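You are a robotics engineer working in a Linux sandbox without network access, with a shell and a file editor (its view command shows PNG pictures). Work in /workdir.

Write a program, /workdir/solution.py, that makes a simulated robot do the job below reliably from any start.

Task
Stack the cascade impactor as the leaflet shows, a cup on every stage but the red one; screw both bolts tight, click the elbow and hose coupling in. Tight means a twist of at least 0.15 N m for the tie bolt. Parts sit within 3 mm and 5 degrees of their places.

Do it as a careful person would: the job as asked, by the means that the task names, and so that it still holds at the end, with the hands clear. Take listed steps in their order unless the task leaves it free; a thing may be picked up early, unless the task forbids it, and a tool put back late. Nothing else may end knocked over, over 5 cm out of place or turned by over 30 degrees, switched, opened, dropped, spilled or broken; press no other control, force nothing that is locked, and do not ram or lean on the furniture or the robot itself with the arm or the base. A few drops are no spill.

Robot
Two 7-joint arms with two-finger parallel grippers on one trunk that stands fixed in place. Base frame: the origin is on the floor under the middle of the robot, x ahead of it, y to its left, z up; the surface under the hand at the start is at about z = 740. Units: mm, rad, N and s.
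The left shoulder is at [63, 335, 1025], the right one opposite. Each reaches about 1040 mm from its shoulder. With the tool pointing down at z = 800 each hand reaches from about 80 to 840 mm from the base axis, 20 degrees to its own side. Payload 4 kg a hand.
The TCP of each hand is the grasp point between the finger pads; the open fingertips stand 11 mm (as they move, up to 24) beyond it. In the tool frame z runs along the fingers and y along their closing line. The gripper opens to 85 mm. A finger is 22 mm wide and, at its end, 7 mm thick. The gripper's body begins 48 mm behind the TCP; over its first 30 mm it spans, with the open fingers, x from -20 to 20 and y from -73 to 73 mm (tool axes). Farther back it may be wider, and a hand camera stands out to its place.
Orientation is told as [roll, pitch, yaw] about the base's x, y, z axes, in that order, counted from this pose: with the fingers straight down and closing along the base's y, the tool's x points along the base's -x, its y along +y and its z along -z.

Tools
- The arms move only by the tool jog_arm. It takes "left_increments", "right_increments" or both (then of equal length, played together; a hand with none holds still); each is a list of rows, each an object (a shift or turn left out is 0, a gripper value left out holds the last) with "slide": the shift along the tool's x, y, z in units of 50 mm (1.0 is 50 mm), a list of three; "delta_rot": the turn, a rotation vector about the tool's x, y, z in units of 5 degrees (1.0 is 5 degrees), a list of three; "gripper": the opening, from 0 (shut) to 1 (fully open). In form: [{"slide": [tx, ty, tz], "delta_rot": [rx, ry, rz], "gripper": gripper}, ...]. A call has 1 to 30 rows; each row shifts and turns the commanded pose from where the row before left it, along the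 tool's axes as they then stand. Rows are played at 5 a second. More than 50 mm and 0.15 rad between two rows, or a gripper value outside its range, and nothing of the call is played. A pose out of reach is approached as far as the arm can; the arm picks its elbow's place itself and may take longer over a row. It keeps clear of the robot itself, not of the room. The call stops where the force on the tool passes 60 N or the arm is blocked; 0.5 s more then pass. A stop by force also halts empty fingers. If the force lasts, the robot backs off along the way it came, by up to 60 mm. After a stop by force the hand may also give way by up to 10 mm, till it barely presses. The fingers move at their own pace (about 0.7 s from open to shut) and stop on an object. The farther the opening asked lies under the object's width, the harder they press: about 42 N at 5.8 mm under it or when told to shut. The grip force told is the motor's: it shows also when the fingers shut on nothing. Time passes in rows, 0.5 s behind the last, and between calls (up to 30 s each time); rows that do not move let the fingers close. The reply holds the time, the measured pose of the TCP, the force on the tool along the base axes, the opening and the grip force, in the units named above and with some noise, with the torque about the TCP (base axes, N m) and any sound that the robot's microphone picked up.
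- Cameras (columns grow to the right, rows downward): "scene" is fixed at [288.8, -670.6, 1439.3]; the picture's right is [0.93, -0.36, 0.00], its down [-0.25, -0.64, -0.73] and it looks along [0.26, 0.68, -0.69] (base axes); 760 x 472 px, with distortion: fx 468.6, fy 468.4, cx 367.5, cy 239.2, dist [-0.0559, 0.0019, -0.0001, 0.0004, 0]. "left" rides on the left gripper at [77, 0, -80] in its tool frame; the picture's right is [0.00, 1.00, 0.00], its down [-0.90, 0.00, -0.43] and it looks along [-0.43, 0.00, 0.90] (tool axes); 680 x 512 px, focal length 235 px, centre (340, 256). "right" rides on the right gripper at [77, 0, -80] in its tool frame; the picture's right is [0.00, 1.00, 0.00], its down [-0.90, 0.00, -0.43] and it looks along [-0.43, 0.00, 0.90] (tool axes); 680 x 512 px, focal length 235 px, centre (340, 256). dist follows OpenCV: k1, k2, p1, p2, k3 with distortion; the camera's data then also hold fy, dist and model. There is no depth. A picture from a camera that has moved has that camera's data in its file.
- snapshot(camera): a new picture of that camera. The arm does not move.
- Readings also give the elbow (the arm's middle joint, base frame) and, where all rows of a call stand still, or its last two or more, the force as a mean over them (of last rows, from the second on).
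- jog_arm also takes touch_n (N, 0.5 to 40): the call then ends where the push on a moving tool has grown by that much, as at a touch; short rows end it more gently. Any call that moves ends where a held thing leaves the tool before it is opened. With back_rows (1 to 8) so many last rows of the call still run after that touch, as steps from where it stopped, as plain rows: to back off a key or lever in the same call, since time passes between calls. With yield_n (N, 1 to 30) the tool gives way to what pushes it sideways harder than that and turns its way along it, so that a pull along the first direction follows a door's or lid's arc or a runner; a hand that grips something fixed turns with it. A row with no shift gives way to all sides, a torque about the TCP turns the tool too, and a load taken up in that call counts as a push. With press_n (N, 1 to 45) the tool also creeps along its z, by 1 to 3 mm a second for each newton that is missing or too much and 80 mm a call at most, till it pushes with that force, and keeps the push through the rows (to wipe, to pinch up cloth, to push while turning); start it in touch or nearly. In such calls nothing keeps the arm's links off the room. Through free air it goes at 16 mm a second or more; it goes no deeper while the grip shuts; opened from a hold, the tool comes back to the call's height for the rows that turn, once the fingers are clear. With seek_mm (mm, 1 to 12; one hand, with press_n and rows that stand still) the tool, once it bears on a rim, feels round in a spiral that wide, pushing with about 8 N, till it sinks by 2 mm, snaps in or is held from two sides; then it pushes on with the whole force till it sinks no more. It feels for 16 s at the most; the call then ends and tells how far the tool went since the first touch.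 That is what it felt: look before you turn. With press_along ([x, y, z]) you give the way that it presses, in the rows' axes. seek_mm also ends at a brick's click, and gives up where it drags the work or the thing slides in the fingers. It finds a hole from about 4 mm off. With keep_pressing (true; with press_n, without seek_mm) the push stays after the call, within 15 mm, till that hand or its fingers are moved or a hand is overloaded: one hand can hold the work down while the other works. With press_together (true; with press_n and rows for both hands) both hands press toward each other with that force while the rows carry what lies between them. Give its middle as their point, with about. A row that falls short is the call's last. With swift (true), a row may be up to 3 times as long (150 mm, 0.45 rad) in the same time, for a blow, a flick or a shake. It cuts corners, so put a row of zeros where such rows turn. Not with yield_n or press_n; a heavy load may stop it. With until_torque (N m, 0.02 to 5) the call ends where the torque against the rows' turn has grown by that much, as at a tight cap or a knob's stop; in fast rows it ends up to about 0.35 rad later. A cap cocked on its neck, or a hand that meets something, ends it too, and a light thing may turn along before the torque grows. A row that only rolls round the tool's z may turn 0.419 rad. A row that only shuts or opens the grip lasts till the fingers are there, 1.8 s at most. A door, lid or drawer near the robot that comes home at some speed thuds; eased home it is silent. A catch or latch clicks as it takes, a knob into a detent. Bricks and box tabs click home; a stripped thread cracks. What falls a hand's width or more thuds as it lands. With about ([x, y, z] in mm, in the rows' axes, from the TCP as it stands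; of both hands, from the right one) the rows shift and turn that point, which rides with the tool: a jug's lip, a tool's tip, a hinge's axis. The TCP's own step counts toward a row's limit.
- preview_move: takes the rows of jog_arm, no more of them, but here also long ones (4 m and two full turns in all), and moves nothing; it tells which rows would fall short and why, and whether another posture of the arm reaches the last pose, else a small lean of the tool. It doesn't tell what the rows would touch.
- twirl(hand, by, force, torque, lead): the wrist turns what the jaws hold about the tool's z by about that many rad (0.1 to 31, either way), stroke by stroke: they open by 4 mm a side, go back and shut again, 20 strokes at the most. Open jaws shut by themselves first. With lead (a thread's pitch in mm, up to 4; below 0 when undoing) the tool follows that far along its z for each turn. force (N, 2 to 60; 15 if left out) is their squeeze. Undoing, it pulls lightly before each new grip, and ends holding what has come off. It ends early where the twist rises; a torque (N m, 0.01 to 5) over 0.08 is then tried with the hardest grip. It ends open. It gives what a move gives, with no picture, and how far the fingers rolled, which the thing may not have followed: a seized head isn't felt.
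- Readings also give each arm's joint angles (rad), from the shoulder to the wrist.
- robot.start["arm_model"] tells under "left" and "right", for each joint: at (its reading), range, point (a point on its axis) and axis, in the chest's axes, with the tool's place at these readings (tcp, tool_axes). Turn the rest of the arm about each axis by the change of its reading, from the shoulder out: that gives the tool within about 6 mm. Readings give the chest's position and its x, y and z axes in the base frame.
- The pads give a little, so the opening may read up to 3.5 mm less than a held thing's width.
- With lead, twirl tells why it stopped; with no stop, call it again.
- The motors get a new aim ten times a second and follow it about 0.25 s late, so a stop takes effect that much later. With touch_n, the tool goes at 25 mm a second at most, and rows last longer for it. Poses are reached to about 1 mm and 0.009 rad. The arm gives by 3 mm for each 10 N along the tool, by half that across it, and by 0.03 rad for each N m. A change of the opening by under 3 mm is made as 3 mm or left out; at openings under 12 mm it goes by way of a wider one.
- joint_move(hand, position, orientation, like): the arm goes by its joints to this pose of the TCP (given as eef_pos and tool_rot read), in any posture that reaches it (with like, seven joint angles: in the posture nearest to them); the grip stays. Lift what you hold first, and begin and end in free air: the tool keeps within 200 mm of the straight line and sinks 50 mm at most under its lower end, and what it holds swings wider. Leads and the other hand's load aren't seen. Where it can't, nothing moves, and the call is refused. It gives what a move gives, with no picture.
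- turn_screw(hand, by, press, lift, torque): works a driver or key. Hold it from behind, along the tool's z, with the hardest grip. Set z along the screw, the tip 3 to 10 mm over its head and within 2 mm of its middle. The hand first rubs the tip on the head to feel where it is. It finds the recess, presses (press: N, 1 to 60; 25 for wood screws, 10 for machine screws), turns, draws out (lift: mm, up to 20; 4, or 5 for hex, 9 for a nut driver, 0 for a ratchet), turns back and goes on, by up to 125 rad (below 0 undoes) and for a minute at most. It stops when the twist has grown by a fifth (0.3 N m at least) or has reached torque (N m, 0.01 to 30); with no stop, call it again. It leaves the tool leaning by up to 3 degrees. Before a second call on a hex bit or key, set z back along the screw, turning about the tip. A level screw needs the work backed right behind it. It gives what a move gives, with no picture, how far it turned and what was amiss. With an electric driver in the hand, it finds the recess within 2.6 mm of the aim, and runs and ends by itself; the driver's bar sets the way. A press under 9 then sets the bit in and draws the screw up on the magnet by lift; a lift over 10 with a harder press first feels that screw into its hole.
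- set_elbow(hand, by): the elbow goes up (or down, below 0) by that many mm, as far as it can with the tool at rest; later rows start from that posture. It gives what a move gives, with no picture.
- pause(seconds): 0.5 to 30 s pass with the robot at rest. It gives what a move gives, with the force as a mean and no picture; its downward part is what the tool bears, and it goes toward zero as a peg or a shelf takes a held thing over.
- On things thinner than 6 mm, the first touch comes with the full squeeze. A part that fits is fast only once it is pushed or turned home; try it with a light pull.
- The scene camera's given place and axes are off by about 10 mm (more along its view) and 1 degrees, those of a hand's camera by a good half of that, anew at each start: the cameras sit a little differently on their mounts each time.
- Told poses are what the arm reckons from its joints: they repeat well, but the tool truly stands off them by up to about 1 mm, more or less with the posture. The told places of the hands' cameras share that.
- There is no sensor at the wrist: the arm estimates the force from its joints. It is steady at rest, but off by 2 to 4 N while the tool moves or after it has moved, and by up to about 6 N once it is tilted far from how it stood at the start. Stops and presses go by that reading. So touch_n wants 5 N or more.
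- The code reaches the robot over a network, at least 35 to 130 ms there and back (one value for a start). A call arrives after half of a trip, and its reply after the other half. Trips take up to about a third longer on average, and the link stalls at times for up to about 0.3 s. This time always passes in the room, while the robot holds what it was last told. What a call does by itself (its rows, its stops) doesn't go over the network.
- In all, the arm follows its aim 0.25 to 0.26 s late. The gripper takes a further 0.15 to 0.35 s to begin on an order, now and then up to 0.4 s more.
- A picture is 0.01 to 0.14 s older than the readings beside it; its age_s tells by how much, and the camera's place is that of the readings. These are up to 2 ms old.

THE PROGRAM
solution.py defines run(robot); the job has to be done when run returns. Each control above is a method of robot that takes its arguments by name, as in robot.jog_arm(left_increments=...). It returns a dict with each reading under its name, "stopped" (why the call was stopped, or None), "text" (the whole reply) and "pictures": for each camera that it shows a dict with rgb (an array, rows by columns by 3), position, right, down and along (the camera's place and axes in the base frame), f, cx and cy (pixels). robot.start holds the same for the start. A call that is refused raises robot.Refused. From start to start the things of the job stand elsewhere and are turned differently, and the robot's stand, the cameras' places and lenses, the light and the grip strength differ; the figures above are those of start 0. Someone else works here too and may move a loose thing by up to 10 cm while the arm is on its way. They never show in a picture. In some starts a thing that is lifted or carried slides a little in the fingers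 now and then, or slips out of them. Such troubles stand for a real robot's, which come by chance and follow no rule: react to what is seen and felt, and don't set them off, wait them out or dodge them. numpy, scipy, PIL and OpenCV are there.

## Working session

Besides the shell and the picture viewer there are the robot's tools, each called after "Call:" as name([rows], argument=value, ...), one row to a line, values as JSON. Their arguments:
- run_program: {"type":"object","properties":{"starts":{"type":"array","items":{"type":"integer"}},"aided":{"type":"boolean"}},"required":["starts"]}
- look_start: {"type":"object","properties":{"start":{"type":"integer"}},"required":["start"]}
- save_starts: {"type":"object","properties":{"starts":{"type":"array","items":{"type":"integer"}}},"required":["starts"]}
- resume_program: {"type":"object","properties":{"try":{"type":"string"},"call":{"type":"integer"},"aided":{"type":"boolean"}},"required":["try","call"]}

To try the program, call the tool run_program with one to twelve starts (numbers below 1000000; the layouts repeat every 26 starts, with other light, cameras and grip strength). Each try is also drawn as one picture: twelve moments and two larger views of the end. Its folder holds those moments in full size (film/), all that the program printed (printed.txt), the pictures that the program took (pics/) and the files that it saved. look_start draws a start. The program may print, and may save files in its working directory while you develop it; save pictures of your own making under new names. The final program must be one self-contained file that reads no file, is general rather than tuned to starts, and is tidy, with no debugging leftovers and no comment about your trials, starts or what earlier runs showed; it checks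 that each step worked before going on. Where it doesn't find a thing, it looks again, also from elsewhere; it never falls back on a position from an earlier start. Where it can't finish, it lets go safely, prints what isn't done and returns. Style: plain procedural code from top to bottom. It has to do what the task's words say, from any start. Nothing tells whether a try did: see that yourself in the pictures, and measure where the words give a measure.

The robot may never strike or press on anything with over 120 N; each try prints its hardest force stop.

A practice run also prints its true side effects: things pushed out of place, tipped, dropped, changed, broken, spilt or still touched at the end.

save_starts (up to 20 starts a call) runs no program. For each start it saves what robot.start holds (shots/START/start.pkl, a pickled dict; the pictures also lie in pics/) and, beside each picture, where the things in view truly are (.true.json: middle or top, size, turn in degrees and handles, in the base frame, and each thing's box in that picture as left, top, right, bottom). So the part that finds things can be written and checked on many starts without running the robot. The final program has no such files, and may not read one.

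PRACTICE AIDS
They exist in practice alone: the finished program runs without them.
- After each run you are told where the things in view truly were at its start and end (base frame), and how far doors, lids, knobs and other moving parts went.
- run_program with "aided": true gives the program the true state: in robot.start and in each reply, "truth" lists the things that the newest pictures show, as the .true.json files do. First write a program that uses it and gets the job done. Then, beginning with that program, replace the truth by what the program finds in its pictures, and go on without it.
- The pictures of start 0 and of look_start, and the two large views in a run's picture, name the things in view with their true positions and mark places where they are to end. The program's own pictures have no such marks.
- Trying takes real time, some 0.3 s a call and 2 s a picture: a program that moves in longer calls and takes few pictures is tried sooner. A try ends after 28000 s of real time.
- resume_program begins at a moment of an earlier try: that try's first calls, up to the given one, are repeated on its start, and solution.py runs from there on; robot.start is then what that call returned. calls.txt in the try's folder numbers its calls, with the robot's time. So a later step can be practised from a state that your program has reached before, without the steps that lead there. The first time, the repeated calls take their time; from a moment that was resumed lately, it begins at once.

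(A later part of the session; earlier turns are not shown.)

```bash
cd /workdir && cat dev/build.sh && wc -l dev/p*.py && cat dev/p1.py
```

```text
#!/bin/bash
# build.sh [clean]: solution.py from the three parts; the printing goes to log.txt in dev builds
cd /workdir
if [ "$1" = clean ]; then cat dev/p1.py dev/p2.py dev/p3.py | grep -v '# DBG$' > solution.py
else cat dev/p1.py dev/p2.py dev/p3.py > solution.py; cp solution.py dev/sol.py; fi
python -m py_compile solution.py; wc -l solution.py
  512 dev/p1.py
  342 dev/p2.py
  362 dev/p3.py
 1216 total
"""Assemble the cascade impactor: stages and cups, inlet cone, tie bolts, elbow and hose coupling.

Lengths are in mm and places in the base frame. A pose is a pair (position, rotation matrix).
Parts are found by fitting their outlines to the edges in the pictures of the hand cameras.
"""
import cv2
import numpy as np
from scipy.optimize import least_squares, linear_sum_assignment
from scipy.spatial import cKDTree
from scipy.spatial.transform import Rotation

UP = np.array([0.0, 0.0, 1.0])
SIDE = {"left": 1, "right": -1}
WORK_AREA = np.array([[380.0, -640.0], [940.0, 640.0]])
HOVER = 24.0
RELEASE = 11.0

STAGES = ["black", "purple", "blue", "green", "yellow", "orange", "red"]
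CUPS = [f"cup {number}" for number in range(1, 7)]
HUES = {"purple": 268, "blue": 220, "green": 145, "yellow": 50, "orange": 24, "red": 0}
STAGE_PITCH = 19.0
CUP_SEAT = 20.0
ELBOW_SEAT = 45.5
BOLT_SEAT, BOLT_HOME = 28.0, 22.0
COUPLING_SEAT = 17.0
BASE_SEAT = 30.0
POST_Y, POST_TOP = 46.0, 30.0
SOCKET = np.array([-37.0, -63.8, 28.0])
KNOB_TOP = 186.0
RACK_TOP = 45.0
RACK_PLACES = {"bolt 1": (0, 5), "bolt 2": (60, 5), "coupling": (115, 35), "elbow": (170, 33)}


def ear(sign):
    """The top outline of one slotted ear of the cone."""
    corners = [(27, 11.5), (59, 11.5), (59, 4), (42.5, 4), (42.5, -4), (59, -4), (59, -11.5), (27, -11.5)]
    return [(across, sign * out, 26) for out, across in corners]


def rectangle(x0, x1, y0, y1, z):
    return [(x0, y0, z), (x1, y0, z), (x1, y1, z), (x0, y1, z), (x0, y0, z)]


def arch(x):
    """The upper half of the elbow's blue mouth, x in front of its axis."""
    return [(x, 13.4 * np.cos(angle), 56 + 13.4 * np.sin(angle)) for angle in np.linspace(0.3, np.pi - 0.3, 7)]


# Each shape stands on its origin. rings: (x, y, radius, z); lines: chains of points;
# rods: solid cylinders (x, y, radius, bottom, top); bores: (radius, floor) on the axis.
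SHAPES = {
    "stage": dict(rings=[(0, 0, 28, 18.3), (0, 0, 20.1, 25), (0, 0, 22.9, 24.2), (0, 0, 28, 0.6), (0, 0, 19.4, 19.6)],
                  rods=[(0, 0, 28, 0.6, 18.3), (0, 0, 22.9, 18.3, 24.6)], bores=[(19.9, 19.4)]),
    "filled stage": dict(rings=[(0, 0, 28, 18.3), (0, 0, 22.9, 24.2), (0, 0, 28, 0.6)],
                         rods=[(0, 0, 28, 0.6, 18.3), (0, 0, 22.9, 18.3, 24.6)], humps=[(0, 0, 19, 24, 32.5)]),
    "cup": dict(rings=[(0, 0, 19, 13), (0, 0, 17.4, 13), (0, 0, 18.8, 0.6), (0, 0, 17.3, 2)],
                rods=[(0, 0, 19, 0.6, 13)], bores=[(17.4, 1.8)]),
    "cone": dict(rings=[(0, 0, 14, 58), (0, 0, 9.2, 58), (0, 0, 28, 26), (0, 0, 28, 0.6)], lines=[ear(1), ear(-1)],
                 rods=[(0, 0, 28, 0.6, 26), (0, 0, 14, 45, 58)], humps=[(0, 0, 21, 26, 35), (0, 0, 14, 35, 45)]),
    "base": dict(rings=[(0, 0, 22.3, 35.5), (0, 0, 28, BASE_SEAT)]
                 + [(0, s * POST_Y, r, POST_TOP) for s in (1, -1) for r in (10, 6.2)]
                 + [(*SOCKET[:2], r, SOCKET[2]) for r in (9, 4.3)],
                 lines=[rectangle(-52, 52, -80, 80, 13)],
                 rods=[(0, 0, 28, 13, BASE_SEAT)],
                 humps=[(0, 0, 22.8, 30, 35.3), (0, POST_Y, 10, 13, POST_TOP), (0, -POST_Y, 10, 13, POST_TOP)]),
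    "bolt": dict(rings=[(0, 0, 12, KNOB_TOP), (0, 0, 12, KNOB_TOP - 12), (0, 0, 3, 0.3)],
                 rods=[(0, 0, 3, 0, KNOB_TOP - 16), (0, 0, 12, KNOB_TOP - 12, KNOB_TOP)]),
    "knob": dict(rings=[(0, 0, 12, KNOB_TOP), (0, 0, 12, KNOB_TOP - 12)], rods=[(0, 0, 12, KNOB_TOP - 12, KNOB_TOP)]),
    "coupling": dict(rings=[(0, 0, 8.2, 24), (0, 0, 8.2, 10), (0, 0, 3.4, 40), (0, 0, 3.8, 0.3)],
                     rods=[(0, 0, 8.2, 10, 24), (0, 0, 3.8, 0, 10), (0, 0, 3.8, 24, 39)]),
    "elbow": dict(rings=[(0, 0, 16, 16), (0, 0, 16, 12)],
                  lines=[rectangle(-13.7, 13.7, -13.7, 13.7, 69.8), arch(27), arch(42)]
                  + [[(x0, s * r, 56), (x1, s * r, 56)] for s in (1, -1) for x0, x1, r in ((15, 27, 11), (27, 42, 13.4))],
                  humps=[(0, 0, 14.5, 42, 69), (0, 0, 11, 16, 42), (0, 0, 16, 12, 16), (28, 0, 11, 45, 62)]),
    "rack": dict(lines=[rectangle(-25, 195, -35, 35, RACK_TOP)]),
}

# Bulk to keep clear of, as upright prisms: (x, y, half length, half width, rounding, bottom, top).
BODIES = {
    "stage": [(0, 0, 0, 0, 28, 0, 25)],
    "cup": [(0, 0, 0, 0, 19, 0, 13)],
    "cone": [(0, 0, 0, 0, 28, 0, 28), (0, 0, 0, 0, 21, 28, 37), (0, 0, 0, 0, 14, 37, 58), (0, 0, 11.5, 59, 0, 17, 26)],
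    "base": [(0, 0, 52, 80, 0, 0, 13), (0, 0, 0, 0, 28, 13, 35), (*SOCKET[:2], 0, 0, 9, 13, SOCKET[2]),
             (0, POST_Y, 0, 0, 10, 13, POST_TOP), (0, -POST_Y, 0, 0, 10, 13, POST_TOP)],
    "bolt": [(0, 0, 0, 0, 3, 0, KNOB_TOP - 16), (0, 0, 0, 0, 12, KNOB_TOP - 16, KNOB_TOP)],
    "coupling": [(0, 0, 0, 0, 8.3, 0, 40)],
    "elbow": [(0, 0, 0, 0, 17, 0, 70), (28, 0, 14, 14, 0, 40, 72)],
    "rack": [(85, 0, 110, 35, 0, 0, RACK_TOP)],
}

# How each kind is held. width: between the pads; opening: on the way in; low: the fingers' lowest corner
# above the part's origin; lift: what frees it; rise: to look at it; entry: how deep it goes into its place; looks: in how many
# turns about its axis it looks alike; turns and tilts: the hand's choices, in degrees.
GRIPS = {
    "stage": dict(width=56, opening=76, low=4, lift=25, rise=55, entry=6, looks=24, turns=[0], tilts=range(0, 41, 5)),
    "cup": dict(width=38, opening=58, low=5.2, lift=25, rise=55, entry=5.5, looks=24, turns=[0], tilts=range(0, 41, 5)),
    "cone": dict(width=28, opening=50, low=45, lift=25, rise=55, entry=6, looks=2, turns=range(0, 180, 10), tilts=range(0, 41, 5)),
    "bolt": dict(width=24, opening=44, low=176, lift=52, rise=30, entry=2, looks=24, turns=[0], tilts=range(0, 31, 5)),
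    "elbow": dict(width=28, opening=50, low=47, lift=28, rise=45, entry=12.5, looks=1, turns=[180], tilts=range(0, 36, 5)),
    "coupling": dict(width=16.5, opening=36, low=14, lift=25, rise=50, entry=11, looks=24, turns=[0], tilts=range(-25, -14, 5)),
}

# Headings, from the base's own, in which the camera sees past the stack to a post or the socket.
CLEAR_VIEW = {"bolt": 0.0, "coupling": -np.pi / 2}

arms = {hand: dict(mount=np.zeros(6), held=None) for hand in SIDE}
world = dict(table=740.0, bounds=WORK_AREA)
parts = {}
stack = []


def spin(vector):
    return Rotation.from_rotvec(vector).as_matrix()


def unit(vectors):
    return vectors / np.maximum(np.linalg.norm(vectors, axis=-1, keepdims=True), 1e-9)


def fingertip(gap):
    """How far the fingertips stand beyond the TCP at this opening."""
    return np.sqrt(57.5 ** 2 - (gap / 2 - 5.5) ** 2) - 33


# ---------------------------------------------------------------- pictures

def find_edges(rgb):
    """Edge points to a fraction of a pixel, with their normals and a weight from 0 to 1."""
    smooth = cv2.GaussianBlur(rgb.astype(np.float32), (0, 0), 0.7)
    gx, gy = cv2.Scharr(smooth, -1, 1, 0), cv2.Scharr(smooth, -1, 0, 1)
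    xx, xy, yy = (gx * gx).sum(2), (gx * gy).sum(2), (gy * gy).sum(2)
    angle = 0.5 * np.arctan2(2 * xy, xx - yy)
    strength = np.sqrt(xx + yy + np.hypot(xx - yy, 2 * xy))
    strength /= max(np.percentile(strength, 40), 30)
    nu, nv = np.cos(angle), np.sin(angle)
    v, u = np.indices(strength.shape, dtype=np.float32)
    ahead = cv2.remap(strength, u + nu, v + nv, cv2.INTER_CUBIC)
    behind = cv2.remap(strength, u - nu, v - nv, cv2.INTER_CUBIC)
    peak = (strength > np.maximum(ahead, behind)) & (strength > 2.5)
    ahead, behind, strength = ahead[peak], behind[peak], strength[peak]
    normals = np.c_[nu[peak], nv[peak]].astype(float)
    shift = 0.5 * (behind - ahead) / (behind + ahead - 2 * strength)
    return np.c_[u[peak], v[peak]] + shift[:, None] * normals, normals, strength ** 2 / (strength ** 2 + 16)


def edge_keys(pixels, normals):
    """Search keys that lie close together for edges of like place and direction."""
    nu, nv = normals[..., 0], normals[..., 1]
    return np.concatenate([pixels, 3 * np.stack([nu * nu - nv * nv, 2 * nu * nv], -1)], -1)


def place_camera(view, mount):
    """The view with its camera moved by a mount correction (shift and turn in the tool's axes)."""
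    tool = view["tool"][1]
    return dict(view, eye=view["told_eye"] + tool @ mount[:3], axes=spin(tool @ mount[3:]) @ view["told_axes"])


def project(view, points):
    local = (points - view["eye"]) @ view["axes"]
    return view["centre"] + view["f"] * local[..., :2] / np.maximum(local[..., 2:], 1)


def onto_plane(view, pixels, height):
    rays = np.c_[(pixels - view["centre"]) / view["f"], np.ones(len(pixels))] @ view["axes"].T
    return view["eye"] + rays * ((height - view["eye"][2]) / np.minimum(rays[:, 2:], -1e-3))


def open_area(view):
    """A mask of the pixels that the hand itself does not cover."""
    mask = np.ones(view["rgb"].shape[:2], np.uint8)
    half, tip = view["gap"] / 2, fingertip(view["gap"])
    blocks = [(11, half, half + 7, tip - 38, tip), (11, half + 6, half + 17, tip - 45, tip - 15),
              (17, half + 3, half + 32, tip - 60, tip - 38), (19, 22, 75, -60, tip - 55), (19, 0, 75, -60, -48)]
    for x, y0, y1, z0, z1 in blocks:
        for sign in (1, -1):
            corners = np.array([(a, sign * b, c) for a in (x, -x) for b in (y0, y1) for c in (z0, z1)])
            pixels = project(view, view["tool"][0] + corners @ view["tool"][1].T)
            cv2.fillConvexPoly(mask, cv2.convexHull(np.round(pixels).astype(np.int32)), 0)
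    mask[:3] = mask[-3:] = mask[:, :3] = mask[:, -3:] = 0
    return mask


def make_view(picture, tool, gap, mount):
    left, _, right = np.linalg.svd(np.array([picture["right"], picture["down"], picture["along"]], float).T)
    rgb = np.asarray(picture["rgb"])
    pixels, normals, weights = find_edges(rgb)
    view = dict(rgb=rgb, f=picture["f"], centre=np.array([picture["cx"], picture["cy"]]) - 0.5,
                told_eye=np.array(picture["position"], float), told_axes=left @ right, tool=tool, gap=gap,
                pixels=pixels, normals=normals, weights=weights, tree=cKDTree(edge_keys(pixels, normals)))
    view = place_camera(view, mount)
    return dict(view, open=open_area(view))


def sample(image, pixels):
    u, v = np.round(pixels).astype(int).T
    return image[np.clip(v, 0, image.shape[0] - 1), np.clip(u, 0, image.shape[1] - 1)]


def colour_at(view, points):
    """The median colour at these places, as red, green and blue."""
    return np.median(sample(view["rgb"], project(view, points)), axis=0)


# ---------------------------------------------------------------- outlines

def circle(radius, height, count=24):
    angles = np.linspace(0, 2 * np.pi, count, endpoint=False)
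    return np.c_[radius * np.cos(angles), radius * np.sin(angles), np.full(count, height)]


def outline(shape, eye, spacing=2.0):
    """Points and directions of the edges that show from eye, all in the shape's own axes."""
    points, tangents = [], []
    for x, y, radius, z in shape.get("rings", []):
        ring = circle(radius, 0, int(2 * np.pi * radius / spacing) + 6)
        points.append(ring + (x, y, z))
        tangents.append(np.cross(UP, ring) / radius)
    chains = list(shape.get("lines", []))
    for x, y, radius, bottom, top in shape.get("rods", []):
        away = eye[:2] - (x, y)
        if np.linalg.norm(away) > 1.2 * radius:
            for sign in (1, -1):
                angle = np.arctan2(away[1], away[0]) + sign * np.arccos(radius / np.linalg.norm(away))
                chains.append([(x + radius * np.cos(angle), y + radius * np.sin(angle), z) for z in (bottom, top)])
    for chain in chains:
        for start, end in zip(np.array(chain[:-1], float), np.array(chain[1:], float)):
            seen_length = np.linalg.norm(np.cross(end - start, unit(eye - (start + end) / 2)))
            count = int(seen_length / spacing) + 1
            along = (np.arange(count)[:, None] + 0.5) / count
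            points.append(start + along * (end - start))
            tangents.append(np.tile(unit(end - start), (len(along), 1)))
    points, tangents = np.concatenate(points), np.concatenate(tangents)
    probes = points[:, None] + unit(eye - points)[:, None] * np.geomspace(0.8, 200, 28)[:, None]
    solid = np.zeros(probes.shape[:2], bool)
    for x, y, radius, bottom, top in shape.get("rods", []) + shape.get("humps", []):
        solid |= (np.hypot(probes[..., 0] - x, probes[..., 1] - y) < radius - 0.15) \
            & (probes[..., 2] > bottom) & (probes[..., 2] < top)
    for radius, floor in shape.get("bores", []):
        solid &= (np.hypot(probes[..., 0], probes[..., 1]) > radius + 0.15) | (probes[..., 2] < floor)
    seen = ~solid.any(1)
    return points[seen], tangents[seen]


def shown_outline(view, shape, pose):
    """The outline in the base frame, less what the hand covers, and the share of it that is left."""
    position, rotation = pose
    points, tangents = outline(shape, (view["eye"] - position) @ rotation)
    points, tangents = position + points @ rotation.T, tangents @ rotation.T
    shown = sample(view["open"], project(view, points)).astype(bool) | shape.get("uncovered", False)
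    return points[shown], tangents[shown], shown.mean()


def match_edges(view, points, tangents, slack):
    """For outline points: how far off the nearest like edge lies (px), the match's weight, and the normal."""
    pixels = project(view, points)
    along = unit(project(view, points + 0.1 * tangents) - pixels)
    normals = np.stack([along[..., 1], -along[..., 0]], -1)
    distance, index = view["tree"].query(edge_keys(pixels, normals), distance_upper_bound=2.0 + 2 * slack)
    index = np.minimum(index, len(view["pixels"]) - 1)
    offset = ((view["pixels"][index] - pixels) * normals).sum(-1)
    rest = np.minimum(distance, 50) ** 2 - offset ** 2
    weight = view["weights"][index] * np.exp(-0.5 * (offset / slack) ** 2 - np.maximum(rest, 0) / 6)
    return offset, weight * np.isfinite(distance), normals


def best_shift(views, shape, pose, shifts):
    """The one of these shifts under which the outline meets the most edges."""
    score = np.zeros(len(shifts))
    for view in views:
        points, tangents, _ = shown_outline(view, shape, pose)
        every = len(points) // 90 + 1
        if len(points):
            score += match_edges(view, points[::every] + shifts[:, None], tangents[::every], 1.0)[1].sum(1) * every
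    return pose[0] + shifts[score.argmax()], pose[1]


def grid(step, x, y, z=0):
    axes = [np.arange(-int(reach / step), int(reach / step) + 1) * step for reach in (x, y, z)]
    return np.stack(np.meshgrid(*axes), -1).reshape(-1, 3).astype(float)


def support(view, shape, pose):
    """The share of the outline that lies on edges, or None where too little of it is in view."""
    points, tangents, share = shown_outline(view, shape, pose)
    return match_edges(view, points, tangents, 0.7)[1].mean() if share > 0.55 else None


def evidence(view, shape, pose):
    """Counts the outline's points for the pose where they lie on edges and against it where they do not."""
    return match_edges(view, *shown_outline(view, shape, pose)[:2], 0.7)[1] - 0.25


def turned(pose, turn, pivot):
    return pivot + spin(turn) @ (pose[0] - pivot), spin(turn) @ pose[1]


def fit(views, shape, pose, freedom, frame=np.eye(3), pivot=(0, 0, 0)):
    """Draw the pose onto the edges.

    freedom: its likely error, as three shifts and three turns in frame's axes about a pivot in the shape.
    """
    position, rotation = pose
    scale = np.kron(np.eye(2), frame) * np.asarray(freedom, float)
    moved = np.zeros(6)
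    for slack in (1.5, 1.0, 0.6):
        outlines = [shown_outline(view, shape, (position, rotation))[:2] for view in views]
        outlines = [((points - position) @ rotation, tangents @ rotation) for points, tangents in outlines]
        for _ in range(4):
            matrix, vector = np.eye(6), -moved
            for view, (points, tangents) in zip(views, outlines):
                arm = points @ rotation.T
                offset, weight, normals = match_edges(view, position + arm, tangents @ rotation.T, slack)
                local = (position + arm - view["eye"]) @ view["axes"]
                depth = np.maximum(local[:, 2:], 1)
                pull = np.c_[normals, -(normals * local[:, :2]).sum(1) / depth[:, 0]] @ view["axes"].T * view["f"] / depth
                rows = np.c_[pull, np.cross(arm - rotation @ pivot, pull)] @ scale
                matrix = matrix + rows.T @ (rows * weight[:, None])
                vector = vector + rows.T @ (offset * weight)
            step = np.linalg.solve(matrix, vector)
            moved += step
            position, rotation = turned((position, rotation), scale[3:] @ step, position + rotation @ pivot)
            position = position + scale[:3] @ step
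    return position, rotation


def edges_on_plane(views, height):
    """All edges laid onto a level plane: their places, their directions and the length each stands for."""
    spots, steps, weights = [], [], []
    for view in views:
        keep = sample(view["open"], view["pixels"]).astype(bool)
        pixels, normals = view["pixels"][keep], view["normals"][keep]
        spots.append(onto_plane(view, pixels, height))
        steps.append(onto_plane(view, pixels + normals[:, ::-1] * (1, -1), height) - spots[-1])
        weights.append(view["weights"][keep] * np.minimum(np.linalg.norm(steps[-1], axis=1), 2.5))
    return np.concatenate(spots), unit(np.concatenate(steps)), np.concatenate(weights)


def tally(spots, weights, area):
    """The weights summed in cells of 2 mm."""
    size = ((area[1] - area[0]) / 2).astype(int) + 1
    cells = np.round((spots[:, :2] - area[0]) / 2).astype(int)
    inside = ((cells >= 0) & (cells < size)).all(1)
    sums = np.bincount(cells[inside] @ (size[1], 1), weights[inside], size.prod())
    return sums.reshape(size).astype(np.float32)


def ring_peaks(views, shape, level, count, area=WORK_AREA):
    """Places on a level where the edges vote for the middle of the shape's first two rings."""
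    votes = 0
    for _, _, radius, z in shape["rings"][:2]:
        spots, directions, weights = edges_on_plane(views, level + z)
        votes = votes + sum(tally(spots + sign * radius * np.cross(UP, directions), weights, area) for sign in (1, -1))
    votes = cv2.GaussianBlur(votes, (0, 0), 1.0) - cv2.GaussianBlur(votes, (0, 0), 4.0)
    cells = np.argwhere((votes == cv2.dilate(votes, np.ones((7, 7)))) & (votes > 0))
    cells = cells[np.argsort(-votes[tuple(cells.T)])[:count]]
    return [np.r_[area[0] + 2 * cell, level] for cell in cells]


# ---------------------------------------------------------------- camera mounts

SLIDE = (5, 5, 0, 0, 0, 0)


def finger_shape(gap):
    """The edges of the two finger pads that face the camera, in the tool's axes."""
    tip, lines = fingertip(gap), []
    for sign in (1, -1):
        pad, inner, outer = (sign * (gap / 2 + out) for out in (0.1, 1.55, 6.7))
        lines.append([(11, y, tip - back) for y, back in ((inner, 3.3), (outer, 3.3), (outer, 37.3), (inner, 37.3), (inner, 3.3))])
        lines += [[(9, pad, tip - 0.4), (-9, pad, tip - 0.4)], [(-11, pad, tip - 5), (-11, pad, tip - 37)]]
    return dict(lines=lines, uncovered=True)


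def calibrate(hand, views):
    """Find how the camera sits on the hand, from its fingers and from round parts seen in several views.

    Returns the corrected views and the height of the table.
    """
    mount, table = np.zeros(6), world["table"]
    tool = views[0]["tool"]
    shifts = grid(1.5, 13, 13, 13) @ tool[1].T
    score = np.zeros(len(shifts))
    for view in views:
        points, tangents, _ = shown_outline(view, finger_shape(view["gap"]), view["tool"])
        score += match_edges(view, points[::4] - shifts[:, None], tangents[::4], 1.5)[1].sum(1)
    mount[:3] = shifts[score.argmax()] @ tool[1]
    for _ in range(2):
        views = [place_camera(view, mount) for view in views]
        views = [dict(view, open=open_area(view)) for view in views]
        fingers, marks, sightings = [], [], []
        for number, view in enumerate(views):
            shape = finger_shape(view["gap"])
            pose = fit([view], shape, view["tool"], (3, 3, 3, 0, 0, 0))
            points, tangents, _ = shown_outline(view, shape, pose)
            offset, weight, normals = match_edges(view, points, tangents, 0.6)
            fingers.append((points - pose[0] + view["tool"][0], project(view, points) + offset[:, None] * normals,
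                            normals * 0.25 * np.sqrt(weight)[:, None]))
            taken = []
            for kind, height in (("stage", 20), ("cup", 11)):
                for spot in ring_peaks([view], SHAPES[kind], table, 9):
                    pose = fit([view], SHAPES[kind], (spot, np.eye(3)), SLIDE)
                    if (support(view, SHAPES[kind], pose) or 0) < 0.42 or any(np.linalg.norm(pose[0] - t) < 35 for t in taken):
                        continue
                    taken.append(pose[0])
                    same = [i for i, mark in enumerate(marks) if np.linalg.norm(mark - (*pose[0][:2], height)) < 8]
                    if not same:
                        marks.append(np.r_[pose[0][:2], height])
                    sightings.append((number, same[0] if same else len(marks) - 1, *project(view, pose[0] + height * UP)))
        marks, sightings = np.reshape(marks, (-1, 3)), np.reshape(sightings, (-1, 4))

        def misfit(guess):
            places = np.c_[guess[7:].reshape(-1, 2), marks[:, 2] + guess[6]]
            rest = [guess[:3] / 50, guess[3:6] / 0.08, [(guess[6] - world["table"]) / 30]]
            for number, (view, (points, pixels, normals)) in enumerate(zip(views, fingers)):
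                view = place_camera(view, guess[:6])
                seen = sightings[sightings[:, 0] == number]
                rest.append((project(view, places[seen[:, 1].astype(int)]) - seen[:, 2:]).ravel())
                rest.append(((project(view, points) - pixels) * normals).sum(1))
            return np.concatenate(rest)

        guess = np.r_[mount, table, marks[:, :2].ravel()]
        for scale in (2.0, 0.3):
            guess = least_squares(misfit, guess, loss="cauchy", f_scale=scale, x_scale="jac").x
        mount, table = guess[:6], guess[6]
    arms[hand]["mount"] = mount
    views = [place_camera(view, mount) for view in views]
    return [dict(view, open=open_area(view)) for view in views], table


# ---------------------------------------------------------------- finding the parts

def yawed(angle):
    return spin(angle * UP)


def yaw_of(rotation):
    return np.arctan2(rotation[1, 0], rotation[0, 0])


def rate(views, shape, pose):
    """The support of a pose in the views that show it best."""
    supports = sorted((s for s in (support(view, shape, pose) for view in views) if s is not None), reverse=True)
    return np.mean(supports[:max(2, (len(supports) + 1) // 2)]) if supports else 0.0


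def best_yaw(views, shape, position, angles):
    return position, yawed(max(angles, key=lambda angle: rate(views, shape, (position, yawed(angle)))))


def candidates(views, kind, level, count, area=WORK_AREA):
    """Fitted poses of a shape standing on a level, each with its rating, the best first."""
    shape, found = SHAPES[kind], []
    for spot in ring_peaks(views, shape, level, count, area):
        pose = (spot, np.eye(3))
        near = [view for view in views if sample(view["open"], project(view, (spot + shape["rings"][0][3] * UP)[None]))[0]]
        near = sorted(near, key=lambda view: np.linalg.norm(view["eye"] - spot))[:4]
        if "lines" in shape:
            pose = best_yaw(near[:2], shape, spot, np.radians(np.arange(0, 360 if kind == "base" else 180, 4)))
        pose = fit(near, shape, pose, (5, 5, 0, 0, 0, 0.1 if "lines" in shape else 0))
        found.append((rate(near, shape, pose), pose))
    return sorted(found, key=lambda item: -item[0])


def rack_pose(rack, name):
    """Where a part stands in the rack."""
    along, height = RACK_PLACES[name]
    return rack[0] + rack[1] @ (along, 0, height), rack[1] @ yawed(-np.pi / 2)


def find_rack(views):
    """The rack's pose, from the two long edges of its top and from the parts that stand in it."""
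    spots, directions, weights = edges_on_plane(views, world["table"] + RACK_TOP)
    inside = ((spots[:, :2] > WORK_AREA[0]) & (spots[:, :2] < WORK_AREA[1])).all(1)
    middle, area = np.r_[WORK_AREA.mean(0), world["table"]], np.array([[-700.0, -700.0], [700.0, 700.0]])
    spots, directions, weights = spots[inside] - middle, directions[inside], weights[inside]
    peaks = []
    for angle in np.radians(np.arange(0, 180, 1.5)):
        axes = yawed(angle)
        lengthwise, crosswise = np.abs(directions @ axes[:, 1]) < 0.12, np.abs(directions @ axes[:, 0]) < 0.12
        sides = cv2.boxFilter(tally(spots[lengthwise] @ axes, weights[lengthwise], area), -1, (2, 110), normalize=False)
        ends = cv2.boxFilter(tally(spots[crosswise] @ axes, weights[crosswise], area), -1, (35, 3), normalize=False)
        votes = np.minimum(np.roll(sides, 17, 1), np.roll(sides, -18, 1)) + (np.roll(ends, 55, 0) + np.roll(ends, -55, 0)) / 2
        cell = np.array(np.unravel_index(votes.argmax(), votes.shape))
        peaks.append((votes.max(), middle + axes @ np.r_[area[0] + 2 * cell, 0], angle))
    found = []
    for _, centre, angle in sorted(peaks, key=lambda peak: -peak[0])[:8]:
        for axes in (yawed(angle), yawed(angle + np.pi)):
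            rack = fit(views, SHAPES["rack"], (centre - 85 * axes[:, 0], axes), (5, 5, 0, 0, 0, 0.05))
            ratings = [rate(views, SHAPES[kind_of(name)], rack_pose(rack, name)) for name in RACK_PLACES
                       if name not in stack]
            found.append((rate(views, SHAPES["rack"], rack) + np.mean(ratings), rack))
    return max(found, key=lambda item: item[0])


def kind_of(name):
    return "stage" if name in STAGES else name.split()[0]


def stage_name(views, position):
    """The colour of the stage at this place, from its most vivid pixels."""
    points = position + np.concatenate([circle(25.5, 19), circle(12, 20), circle(21.5, 25)])
    colours = []
    for view in views:
        pixels = project(view, points)
        colours.append(sample(view["rgb"], pixels)[sample(view["open"], pixels).astype(bool)])
    colours = np.concatenate(colours).astype(np.float32)
    chroma = np.ptp(colours, axis=1)
    if np.median(chroma) < 28:
        return "black"
    vivid = colours[chroma >= np.median(chroma)].mean(0)
    hue = cv2.cvtColor(vivid[None, None], cv2.COLOR_RGB2HSV)[0, 0, 0]
    return min(HUES, key=lambda name: abs((hue - HUES[name] + 180) % 360 - 180))
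```

```bash
cd /workdir && cat dev/p2.py
```

```text
# ---------------------------------------------------------------- planning
# A stance of a hand is (x, y, z, heading, tilt): its camera is on the side of heading, and its fingers tilt that way.

def attitude(heading, tilt):
    angles = np.stack(np.broadcast_arrays(heading, -np.asarray(tilt)), -1)
    return Rotation.from_euler("ZY", angles).as_matrix() @ np.diag([1.0, -1.0, -1.0])


def pose_of(stance):
    return np.array(stance[:3], float), attitude(stance[3], stance[4])


def stance_of(pose):
    position, rotation = pose
    return np.r_[position, np.arctan2(rotation[0, 1], -rotation[1, 1]), np.arctan2(rotation[2, 0], -rotation[2, 2])]


def raised(stances, height):
    return stances + np.array([0, 0, height, 0, 0])


def wrapped(angle):
    return (angle + np.pi) % (2 * np.pi) - np.pi


def compose(outer, inner):
    return outer[0] + outer[1] @ inner[0], outer[1] @ inner[1]


def relative(outer, pose):
    return (pose[0] - outer[0]) @ outer[1], outer[1].T @ pose[1]


def hand_spheres(gap):
    """The hand's bulk as spheres (x, y, z, radius) in the tool's axes."""
    half, tip = gap / 2, fingertip(gap)
    finger = [(x, half + 3.5, tip - back, 5.5) for x in (6, -6) for back in (5, 18, 32)]
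    finger += [(0, half + 10, tip - 25, 11), (0, half + 12, -22, 17), (0, 0.6 * half + 30, -48, 19),
               (0, 0.4 * half + 37, -72, 19), (0, 20, -55, 20), (60, 22, -145, 26)]
    body = [(0, 0, z, 39) for z in range(-88, -251, -27)]
    body += [(80, 0, -80, 20), (80, 0, -98, 20), (55, 0, -100, 20), (-38, 0, -92, 18), (-38, 0, -115, 18)]
    return np.array(finger + [(x, -y, z, radius) for x, y, z, radius in finger] + body, float)


def load_spheres(name, load):
    """Points on a held part, as spheres without radius in the tool's axes."""
    ring = circle(1, 0, 8).round(6)
    points = np.concatenate([(x, y, z) + rounding * ring + np.sign(ring) * (half_x, half_y, 0)
                             for x, y, half_x, half_y, rounding, bottom, top in BODIES[kind_of(name)]
                             for z in np.linspace(bottom, top, int((top - bottom) / 30) + 2)])
    return np.c_[load[0] + points @ load[1].T, np.zeros(len(points))]


def obstacles(without=()):
    """The prisms of all known parts in the base frame, each with its yaw."""
    prisms = [(*(position + rotation @ (x, y, 0))[:2], *size, position[2] + bottom, position[2] + top, yaw_of(rotation))
              for name, (position, rotation) in parts.items() if name not in without
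              for x, y, *size, bottom, top in BODIES[kind_of(name)]]
    return np.reshape(prisms, (-1, 8))


def unknown_ground():
    """Prisms for whatever may stand beyond the area that the parts lie in."""
    (_, right), (far, left) = world["bounds"]
    return np.array([(x, y, 500, 500, 0, 0, 2000, 0) for x, y in ((far + 600, 0), (far, left + 590), (far, right - 590))])


def distances(points, prisms):
    x, y, half_x, half_y, rounding, bottom, top, yaw = prisms.T
    dx, dy, z = points[..., :1] - x, points[..., 1:2] - y, points[..., 2:3]
    along, across = np.abs(np.cos(yaw) * dx + np.sin(yaw) * dy), np.abs(np.cos(yaw) * dy - np.sin(yaw) * dx)
    level = np.hypot(np.maximum(along - half_x, 0), np.maximum(across - half_y, 0)) - rounding
    upright = np.maximum(bottom - z, z - top)
    return np.hypot(np.maximum(level, 0), np.maximum(upright, 0)) + np.minimum(np.maximum(level, upright), 0)


def crowding(stances, spheres, prisms):
    """A cost for each stance that grows as the spheres near the prisms; a collision costs 100 or more."""
    centres = stances[:, None, :3] + spheres[:, :3] @ attitude(stances[:, 3], stances[:, 4]).transpose(0, 2, 1)
    clearance = (distances(centres, prisms) - spheres[:, 3:]).min(1)
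    return (10 * np.exp(-np.maximum(clearance, 0) / 6) + 50 * np.maximum(2 - clearance, 0)).sum(1)


def shoulder_to_wrist(hand, stances):
    fingers = attitude(stances[:, 3], stances[:, 4])[:, :, 2]
    return stances[:, :3] - 309.5 * fingers - (60, 335 * SIDE[hand], 1025), fingers


def strain(hand, stances):
    """A cost for each stance that grows as the arm nears its full stretch, a straight wrist or the end of its roll."""
    reach, fingers = shoulder_to_wrist(hand, stances)
    length, bearing = np.linalg.norm(reach, axis=1), np.arctan2(reach[:, 1], reach[:, 0])
    forearm = np.arccos(np.clip((length ** 2 + 314 ** 2 - 421 ** 2) / (628 * length), -1, 1)) - np.arcsin(reach[:, 2] / length)
    bend = np.arctan2(-fingers[:, 2], fingers[:, 0] * np.cos(bearing) + fingers[:, 1] * np.sin(bearing)) - forearm
    roll = np.abs(stances[:, 3] - bearing)
    return (np.maximum(length - 685, 0) / 12) ** 2 + 20 * np.maximum(length - 724, 0) \
        + 20 * np.maximum(0.5 - bend, 0) + 600 * np.maximum(0.28 - bend, 0) + 500 * np.maximum(roll - 2.3, 0)


def effort(hand, stances):
    """The strain, and a liking for an upright hand that points away from its shoulder and keeps off the other arm."""
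    bearing = np.arctan2(stances[:, 1] - 335 * SIDE[hand], stances[:, 0] - 60)
    crossing = np.maximum(-SIDE[hand] * stances[:, 1] - 60, 0) * np.maximum(700 - stances[:, 0], 0)
    return strain(hand, stances) + 0.7 * (stances[:, 3] - bearing) ** 2 + 4 * stances[:, 4] ** 2 + (crossing / 6000) ** 2


def planned_load(kind, tilt, turn):
    """The pose of an upright part in the tool's axes when it is held with this tilt and turn."""
    grip, rotation = GRIPS[kind], attitude(0, tilt)
    corner = np.array([-11 * np.cos(tilt) * (1 - abs(tilt)) * np.copysign(1, tilt), 0, grip["low"]])
    tcp = corner + rotation @ (11 * np.copysign(1, tilt), 0, -fingertip(grip["width"]))
    return relative((tcp, rotation), (np.zeros(3), yawed(turn)))


def holding_stances(kind, load, pose):
    """The stances that hold a load upright at a pose, one for each turn in which the part looks the same."""
    tilt = np.arctan2(load[1][0, 2], -load[1][2, 2])
    looks = GRIPS[kind]["looks"]
    headings = wrapped(yaw_of(pose[1]) - yaw_of(attitude(0, tilt) @ load[1]) + 2 * np.pi * np.arange(looks) / looks)
    return np.c_[pose[0] - attitude(headings, tilt) @ load[0], headings, np.full(looks, tilt)]


def standoff(kind, stances, goal):
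    """From where the hand looks at both the part it holds and the place for it."""
    stances = raised(stances, HOVER)
    if kind == "bolt":
        stances[:, :3] += 45 * unit(goal[0] - parts["base"][0] - BOLT_SEAT * UP)
    elif kind != "coupling":
        stances[:, :2] -= 65 * np.c_[np.cos(stances[:, 3]), np.sin(stances[:, 3])]
    return stances


def best_pick(hand, name, load):
    kind, prisms = kind_of(name), np.r_[obstacles([name]), unknown_ground()]
    grip = GRIPS[kind]
    stances, spheres = holding_stances(kind, load, parts[name]), hand_spheres(grip["opening"])
    costs = effort(hand, stances) + strain(hand, raised(stances, max(grip["rise"], grip["lift"]))) \
        + np.max([crowding(raised(stances, share * grip["rise"]), spheres, prisms) for share in (0, 0.5, 1)], axis=0)
    return costs.min(), stances[costs.argmin()]


def best_put(hand, name, load, goal):
    kind = kind_of(name)
    grip, prisms = GRIPS[kind], obstacles([name] + stack[-2:] * (kind in ("stage", "cup")))
    stances, spheres = holding_stances(kind, load, goal), hand_spheres(grip["width"] + RELEASE)
    others = (standoff(kind, stances, goal), raised(stances, grip["rise"]))
    costs = effort(hand, stances) + np.max([strain(hand, each) for each in others], axis=0) \
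        + np.max([crowding(each, spheres, prisms) for each in (stances, *others)], axis=0)
    if kind in CLEAR_VIEW:
        costs += 40 * np.maximum(np.abs(wrapped(stances[:, 3] - yaw_of(goal[1]) - CLEAR_VIEW[kind])) - 0.4, 0) ** 2
    if kind == "bolt":
        costs += 60 * np.maximum(stances[:, 4] - 0.2, 0)
    return costs.min(), stances[costs.argmin()]


def plan_grip(name, goal):
    """The cheapest way to bring a part to its goal: (cost, hand, load, stance to pick it in)."""
    kind, choices = kind_of(name), []
    for hand in SIDE:
        for tilt in np.radians(GRIPS[kind]["tilts"]):
            for turn in np.radians(GRIPS[kind]["turns"]):
                load = planned_load(kind, tilt, turn)
                cost, stance = best_pick(hand, name, load)
                if cost < min((choice[0] for choice in choices), default=np.inf):
                    choices.append((cost + best_put(hand, name, load, goal)[0], hand, load, stance))
    return min(choices, key=lambda choice: choice[0])


def between(corners, spacing=20):
    """Stances all along a way."""
    counts = [int(np.linalg.norm((end - start) * (1, 1, 1, 100, 200)) / spacing) + 1 for start, end in zip(corners, corners[1:])]
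    return np.concatenate([np.linspace(start, end, count + 1)[1:] for start, end, count in zip(corners, corners[1:], counts)])


def plan_way(hand, goal, opening):
    """The corners of a short and clear way from where the hand is to a stance: up, across and down."""
    arm, start = arms[hand], stance_of(arms[hand]["aim"])
    spheres, prisms = hand_spheres(max(opening, arm["gap"])), obstacles([arm["held"]])
    if arm["held"]:
        spheres = np.r_[spheres, load_spheres(arm["held"], arm["load"])]
    other = arms["left" if hand == "right" else "right"]["pose"][0]
    prisms = np.r_[prisms, [(*other[:2], 0, 0, 90, other[2] - 30, 2000, 0)]]
    lowest = min((spheres[:, :3] @ attitude(0, stance[4])[2] - spheres[:, 3]).min() for stance in (start, goal))
    floor = max(world["table"] + 65 - lowest, min(start[2], goal[2]))
    ways = [[start, goal]] if np.linalg.norm(goal[:2] - start[:2]) < 40 or min(start[2], goal[2]) >= floor + 1e-3 else []
    for height in floor + np.arange(0, 270, 30):
        first, last = (np.r_[stance[:2], max(stance[2], height), stance[3:]] for stance in (start, goal))
        ways.append([start, first, last, goal])
        for aside in np.r_[circle(90, 0, 8), circle(180, 0, 8)]:
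            middle = (first + last) / 2 + np.r_[aside, 0, 0]
            middle[1:3] = np.clip(middle[1], *world["bounds"][:, 1]), max(first[2], last[2])
            ways.append([start, first, middle, last, goal])
    best = (np.inf, None)
    for length, way in sorted(((np.linalg.norm(np.diff(way, axis=0)[:, :3], axis=1).sum(), way) for way in ways), key=lambda item: item[0]):
        stances = between(way)
        cost = length / 50 + strain(hand, stances).max()
        if cost < best[0]:
            cost += crowding(stances, spheres, prisms).sum()
        if cost < best[0]:
            best = (cost, way[1:])
    if best[0] > 60: print("    way cost", round(best[0]), np.round(best[1], 2).tolist())  # DBG
    return best[1]


# ---------------------------------------------------------------- moving

def read(reply):
    """Keep the readings of a reply."""
    for hand, arm in arms.items():
        rotation = Rotation.from_euler("xyz", reply[hand + "_tool_rot"]).as_matrix() @ np.diag([-1.0, 1.0, -1.0])
        arm.update(pose=(np.array(reply[hand + "_eef_pos"], float), rotation), gap=reply[hand + "_finger_gap"],
                   force=np.array(reply[hand + "_wrist_force"], float), roll=reply[hand + "_joint angles"][6])
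    world["reply"] = reply  # DBG
    return reply


def jog(robot, hand, rows, **options):
    """Play rows. Raises RuntimeError where a held part is lost or the arm is stopped unasked."""
    arm = arms[hand]
    for first in range(0, len(rows), 30):
        reply = read(robot.jog_arm(**{hand + "_increments": rows[first:first + 30]}, **options))
        if "heard" in reply["text"]: print("    ", [l for l in reply["text"].split("\n") if "heard" in l])  # DBG
        if reply["stopped"]:
            touched = (np.r_[arm["aim"][0][:2], arm["pose"][0][2]], arm["aim"][1])
            arm["aim"] = touched if "touch_n" in options else arm["pose"]
            break
    name = arm["held"]
    if name and (arm["gap"] < GRIPS[kind_of(name)]["width"] - 4 or "left the tool" in (reply["stopped"] or "")):
        parts[name] = (np.r_[compose(arm["pose"], arm["load"])[0][:2], world["table"]], parts[name][1])
        arm["held"] = None
        raise RuntimeError(f"{name} slipped out of the fingers")
    if reply["stopped"] and "touch_n" not in options:
        raise RuntimeError(f"the {hand} arm was stopped: {reply['stopped']}")
    return reply


def still(count):
    return [dict(slide=[0, 0, 0])] * count


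def move(robot, hand, poses, step=35, opening=None, settle=3, **options):
    """Go through these poses in straight lines, step mm a row, and let the arm settle.

    Rows count from the commanded pose, which is not told: "aim" follows it and is drawn gently toward the readings.
    """
    arm, rows = arms[hand], []
    for position, rotation in poses:
        start, axes = arm["aim"]
        turn = Rotation.from_matrix(axes.T @ rotation).as_rotvec()
        count = int(np.ceil(max(np.linalg.norm(position - start) / step, np.linalg.norm(turn) / 0.12) - 0.01))
        for row in range(count):
            slide = (position - start) / count @ axes @ spin(turn * row / count)
            rows.append(dict(slide=(slide / 50).tolist(), delta_rot=(np.degrees(turn) / count / 5).tolist()))
        if count:
            arm["aim"] = (position, rotation)
            rows += still(1)
    rows += still(settle)
    if opening is not None:
        rows[0] = dict(rows[0], gripper=opening / 85)
    reply = jog(robot, hand, rows, **options)
    miss, twist = arm["pose"][0] - arm["aim"][0], Rotation.from_matrix(arm["pose"][1] @ arm["aim"][1].T).as_rotvec()
    if step < 25: print("      err", miss.round(1), (twist * 1000).round(), "touch" * bool(reply["stopped"]))  # DBG
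    if settle and (np.linalg.norm(miss) > 6 or np.linalg.norm(twist) > 0.04):
        print("    resync", hand, miss.round(1), twist.round(3))  # DBG
        arm["aim"] = arm["pose"]
    elif settle > 2 and "touch_n" not in options:
        arm["aim"] = (arm["aim"][0] + 0.25 * miss, spin(0.2 * twist) @ arm["aim"][1])
    return reply


def rise(robot, hand, height, **options):
    position, rotation = arms[hand]["aim"]
    move(robot, hand, [(position + height * UP, rotation)], **options)


def lower(robot, hand, stance, entry, beyond):
    """Sink into a stance, by feel over the last entry mm. Returns how far above it the hand ended."""
    move(robot, hand, [pose_of(raised(stance, entry + 4))], step=8)
    move(robot, hand, [pose_of(raised(stance, -beyond))], step=2.5, settle=2, touch_n=7)
    print("    end", (arms[hand]["pose"][0] - stance[:3]).round(1), arms[hand]["force"])  # DBG
    return arms[hand]["pose"][0][2] - stance[2]


def travel(robot, hand, stance, opening=None):
    """Go to a stance by a clear way, with the other hand out of it."""
    for other in SIDE:
        if other != hand:
            park(robot, other)
    arms[hand]["parked"] = False
    for _ in range(2):
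        way = plan_way(hand, stance, opening or 0)
        move(robot, hand, [pose_of(corner) for corner in way], opening=opening)
        if np.linalg.norm(arms[hand]["pose"][0] - stance[:3]) < 6:
            return
    raise RuntimeError(f"the {hand} hand does not get to {stance[:3].round()}")


def rest_stance(hand):
    return np.array([380, 290 * SIDE[hand], 1040, 0, 0.0])


def park(robot, hand):
    if not arms[hand]["parked"]:
        move(robot, hand, [pose_of(corner) for corner in plan_way(hand, rest_stance(hand), 0)], step=45, settle=0)
        read(robot.set_elbow(hand=hand, by=200))
        arms[hand]["parked"] = True


def centre_wrist(robot, hand):
    """Roll the wrist to the middle of its range, where the camera points away from the shoulder."""
    position, rotation = arms[hand]["aim"]
    roll = -SIDE[hand] * arms[hand]["roll"]
    count = int(abs(roll) / 0.4) + 1
    jog(robot, hand, [dict(delta_rot=[0, 0, np.degrees(roll) / count / 5])] * count + still(2))
    arms[hand]["aim"] = (position, rotation @ spin(roll * UP))


def unfold(robot, hand):
    arms[hand].update(aim=arms[hand]["pose"], parked=True)
    move(robot, hand, [(rest_stance(hand)[:3], arms[hand]["aim"][1])], opening=85)
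    centre_wrist(robot, hand)
    move(robot, hand, [pose_of(rest_stance(hand))])
    read(robot.set_elbow(hand=hand, by=200))


def set_fingers(robot, hand, opening):
    jog(robot, hand, [dict(gripper=max(opening, 0) / 85)])


def press(robot, hand, force, rows, **options):
    """Push straight down with a force. Returns the reply's text."""
    down = (-UP @ arms[hand]["aim"][1]).tolist()
    return jog(robot, hand, still(rows), press_n=force, press_along=down, **options)["text"]


def look(robot, hand):
    arm = arms[hand]
    reply = robot.snapshot(camera=hand)
    world["truth"] = reply.get("truth", [])  # DBG
    return make_view(reply["pictures"][hand], arm["pose"], arm["gap"], arm["mount"])
```

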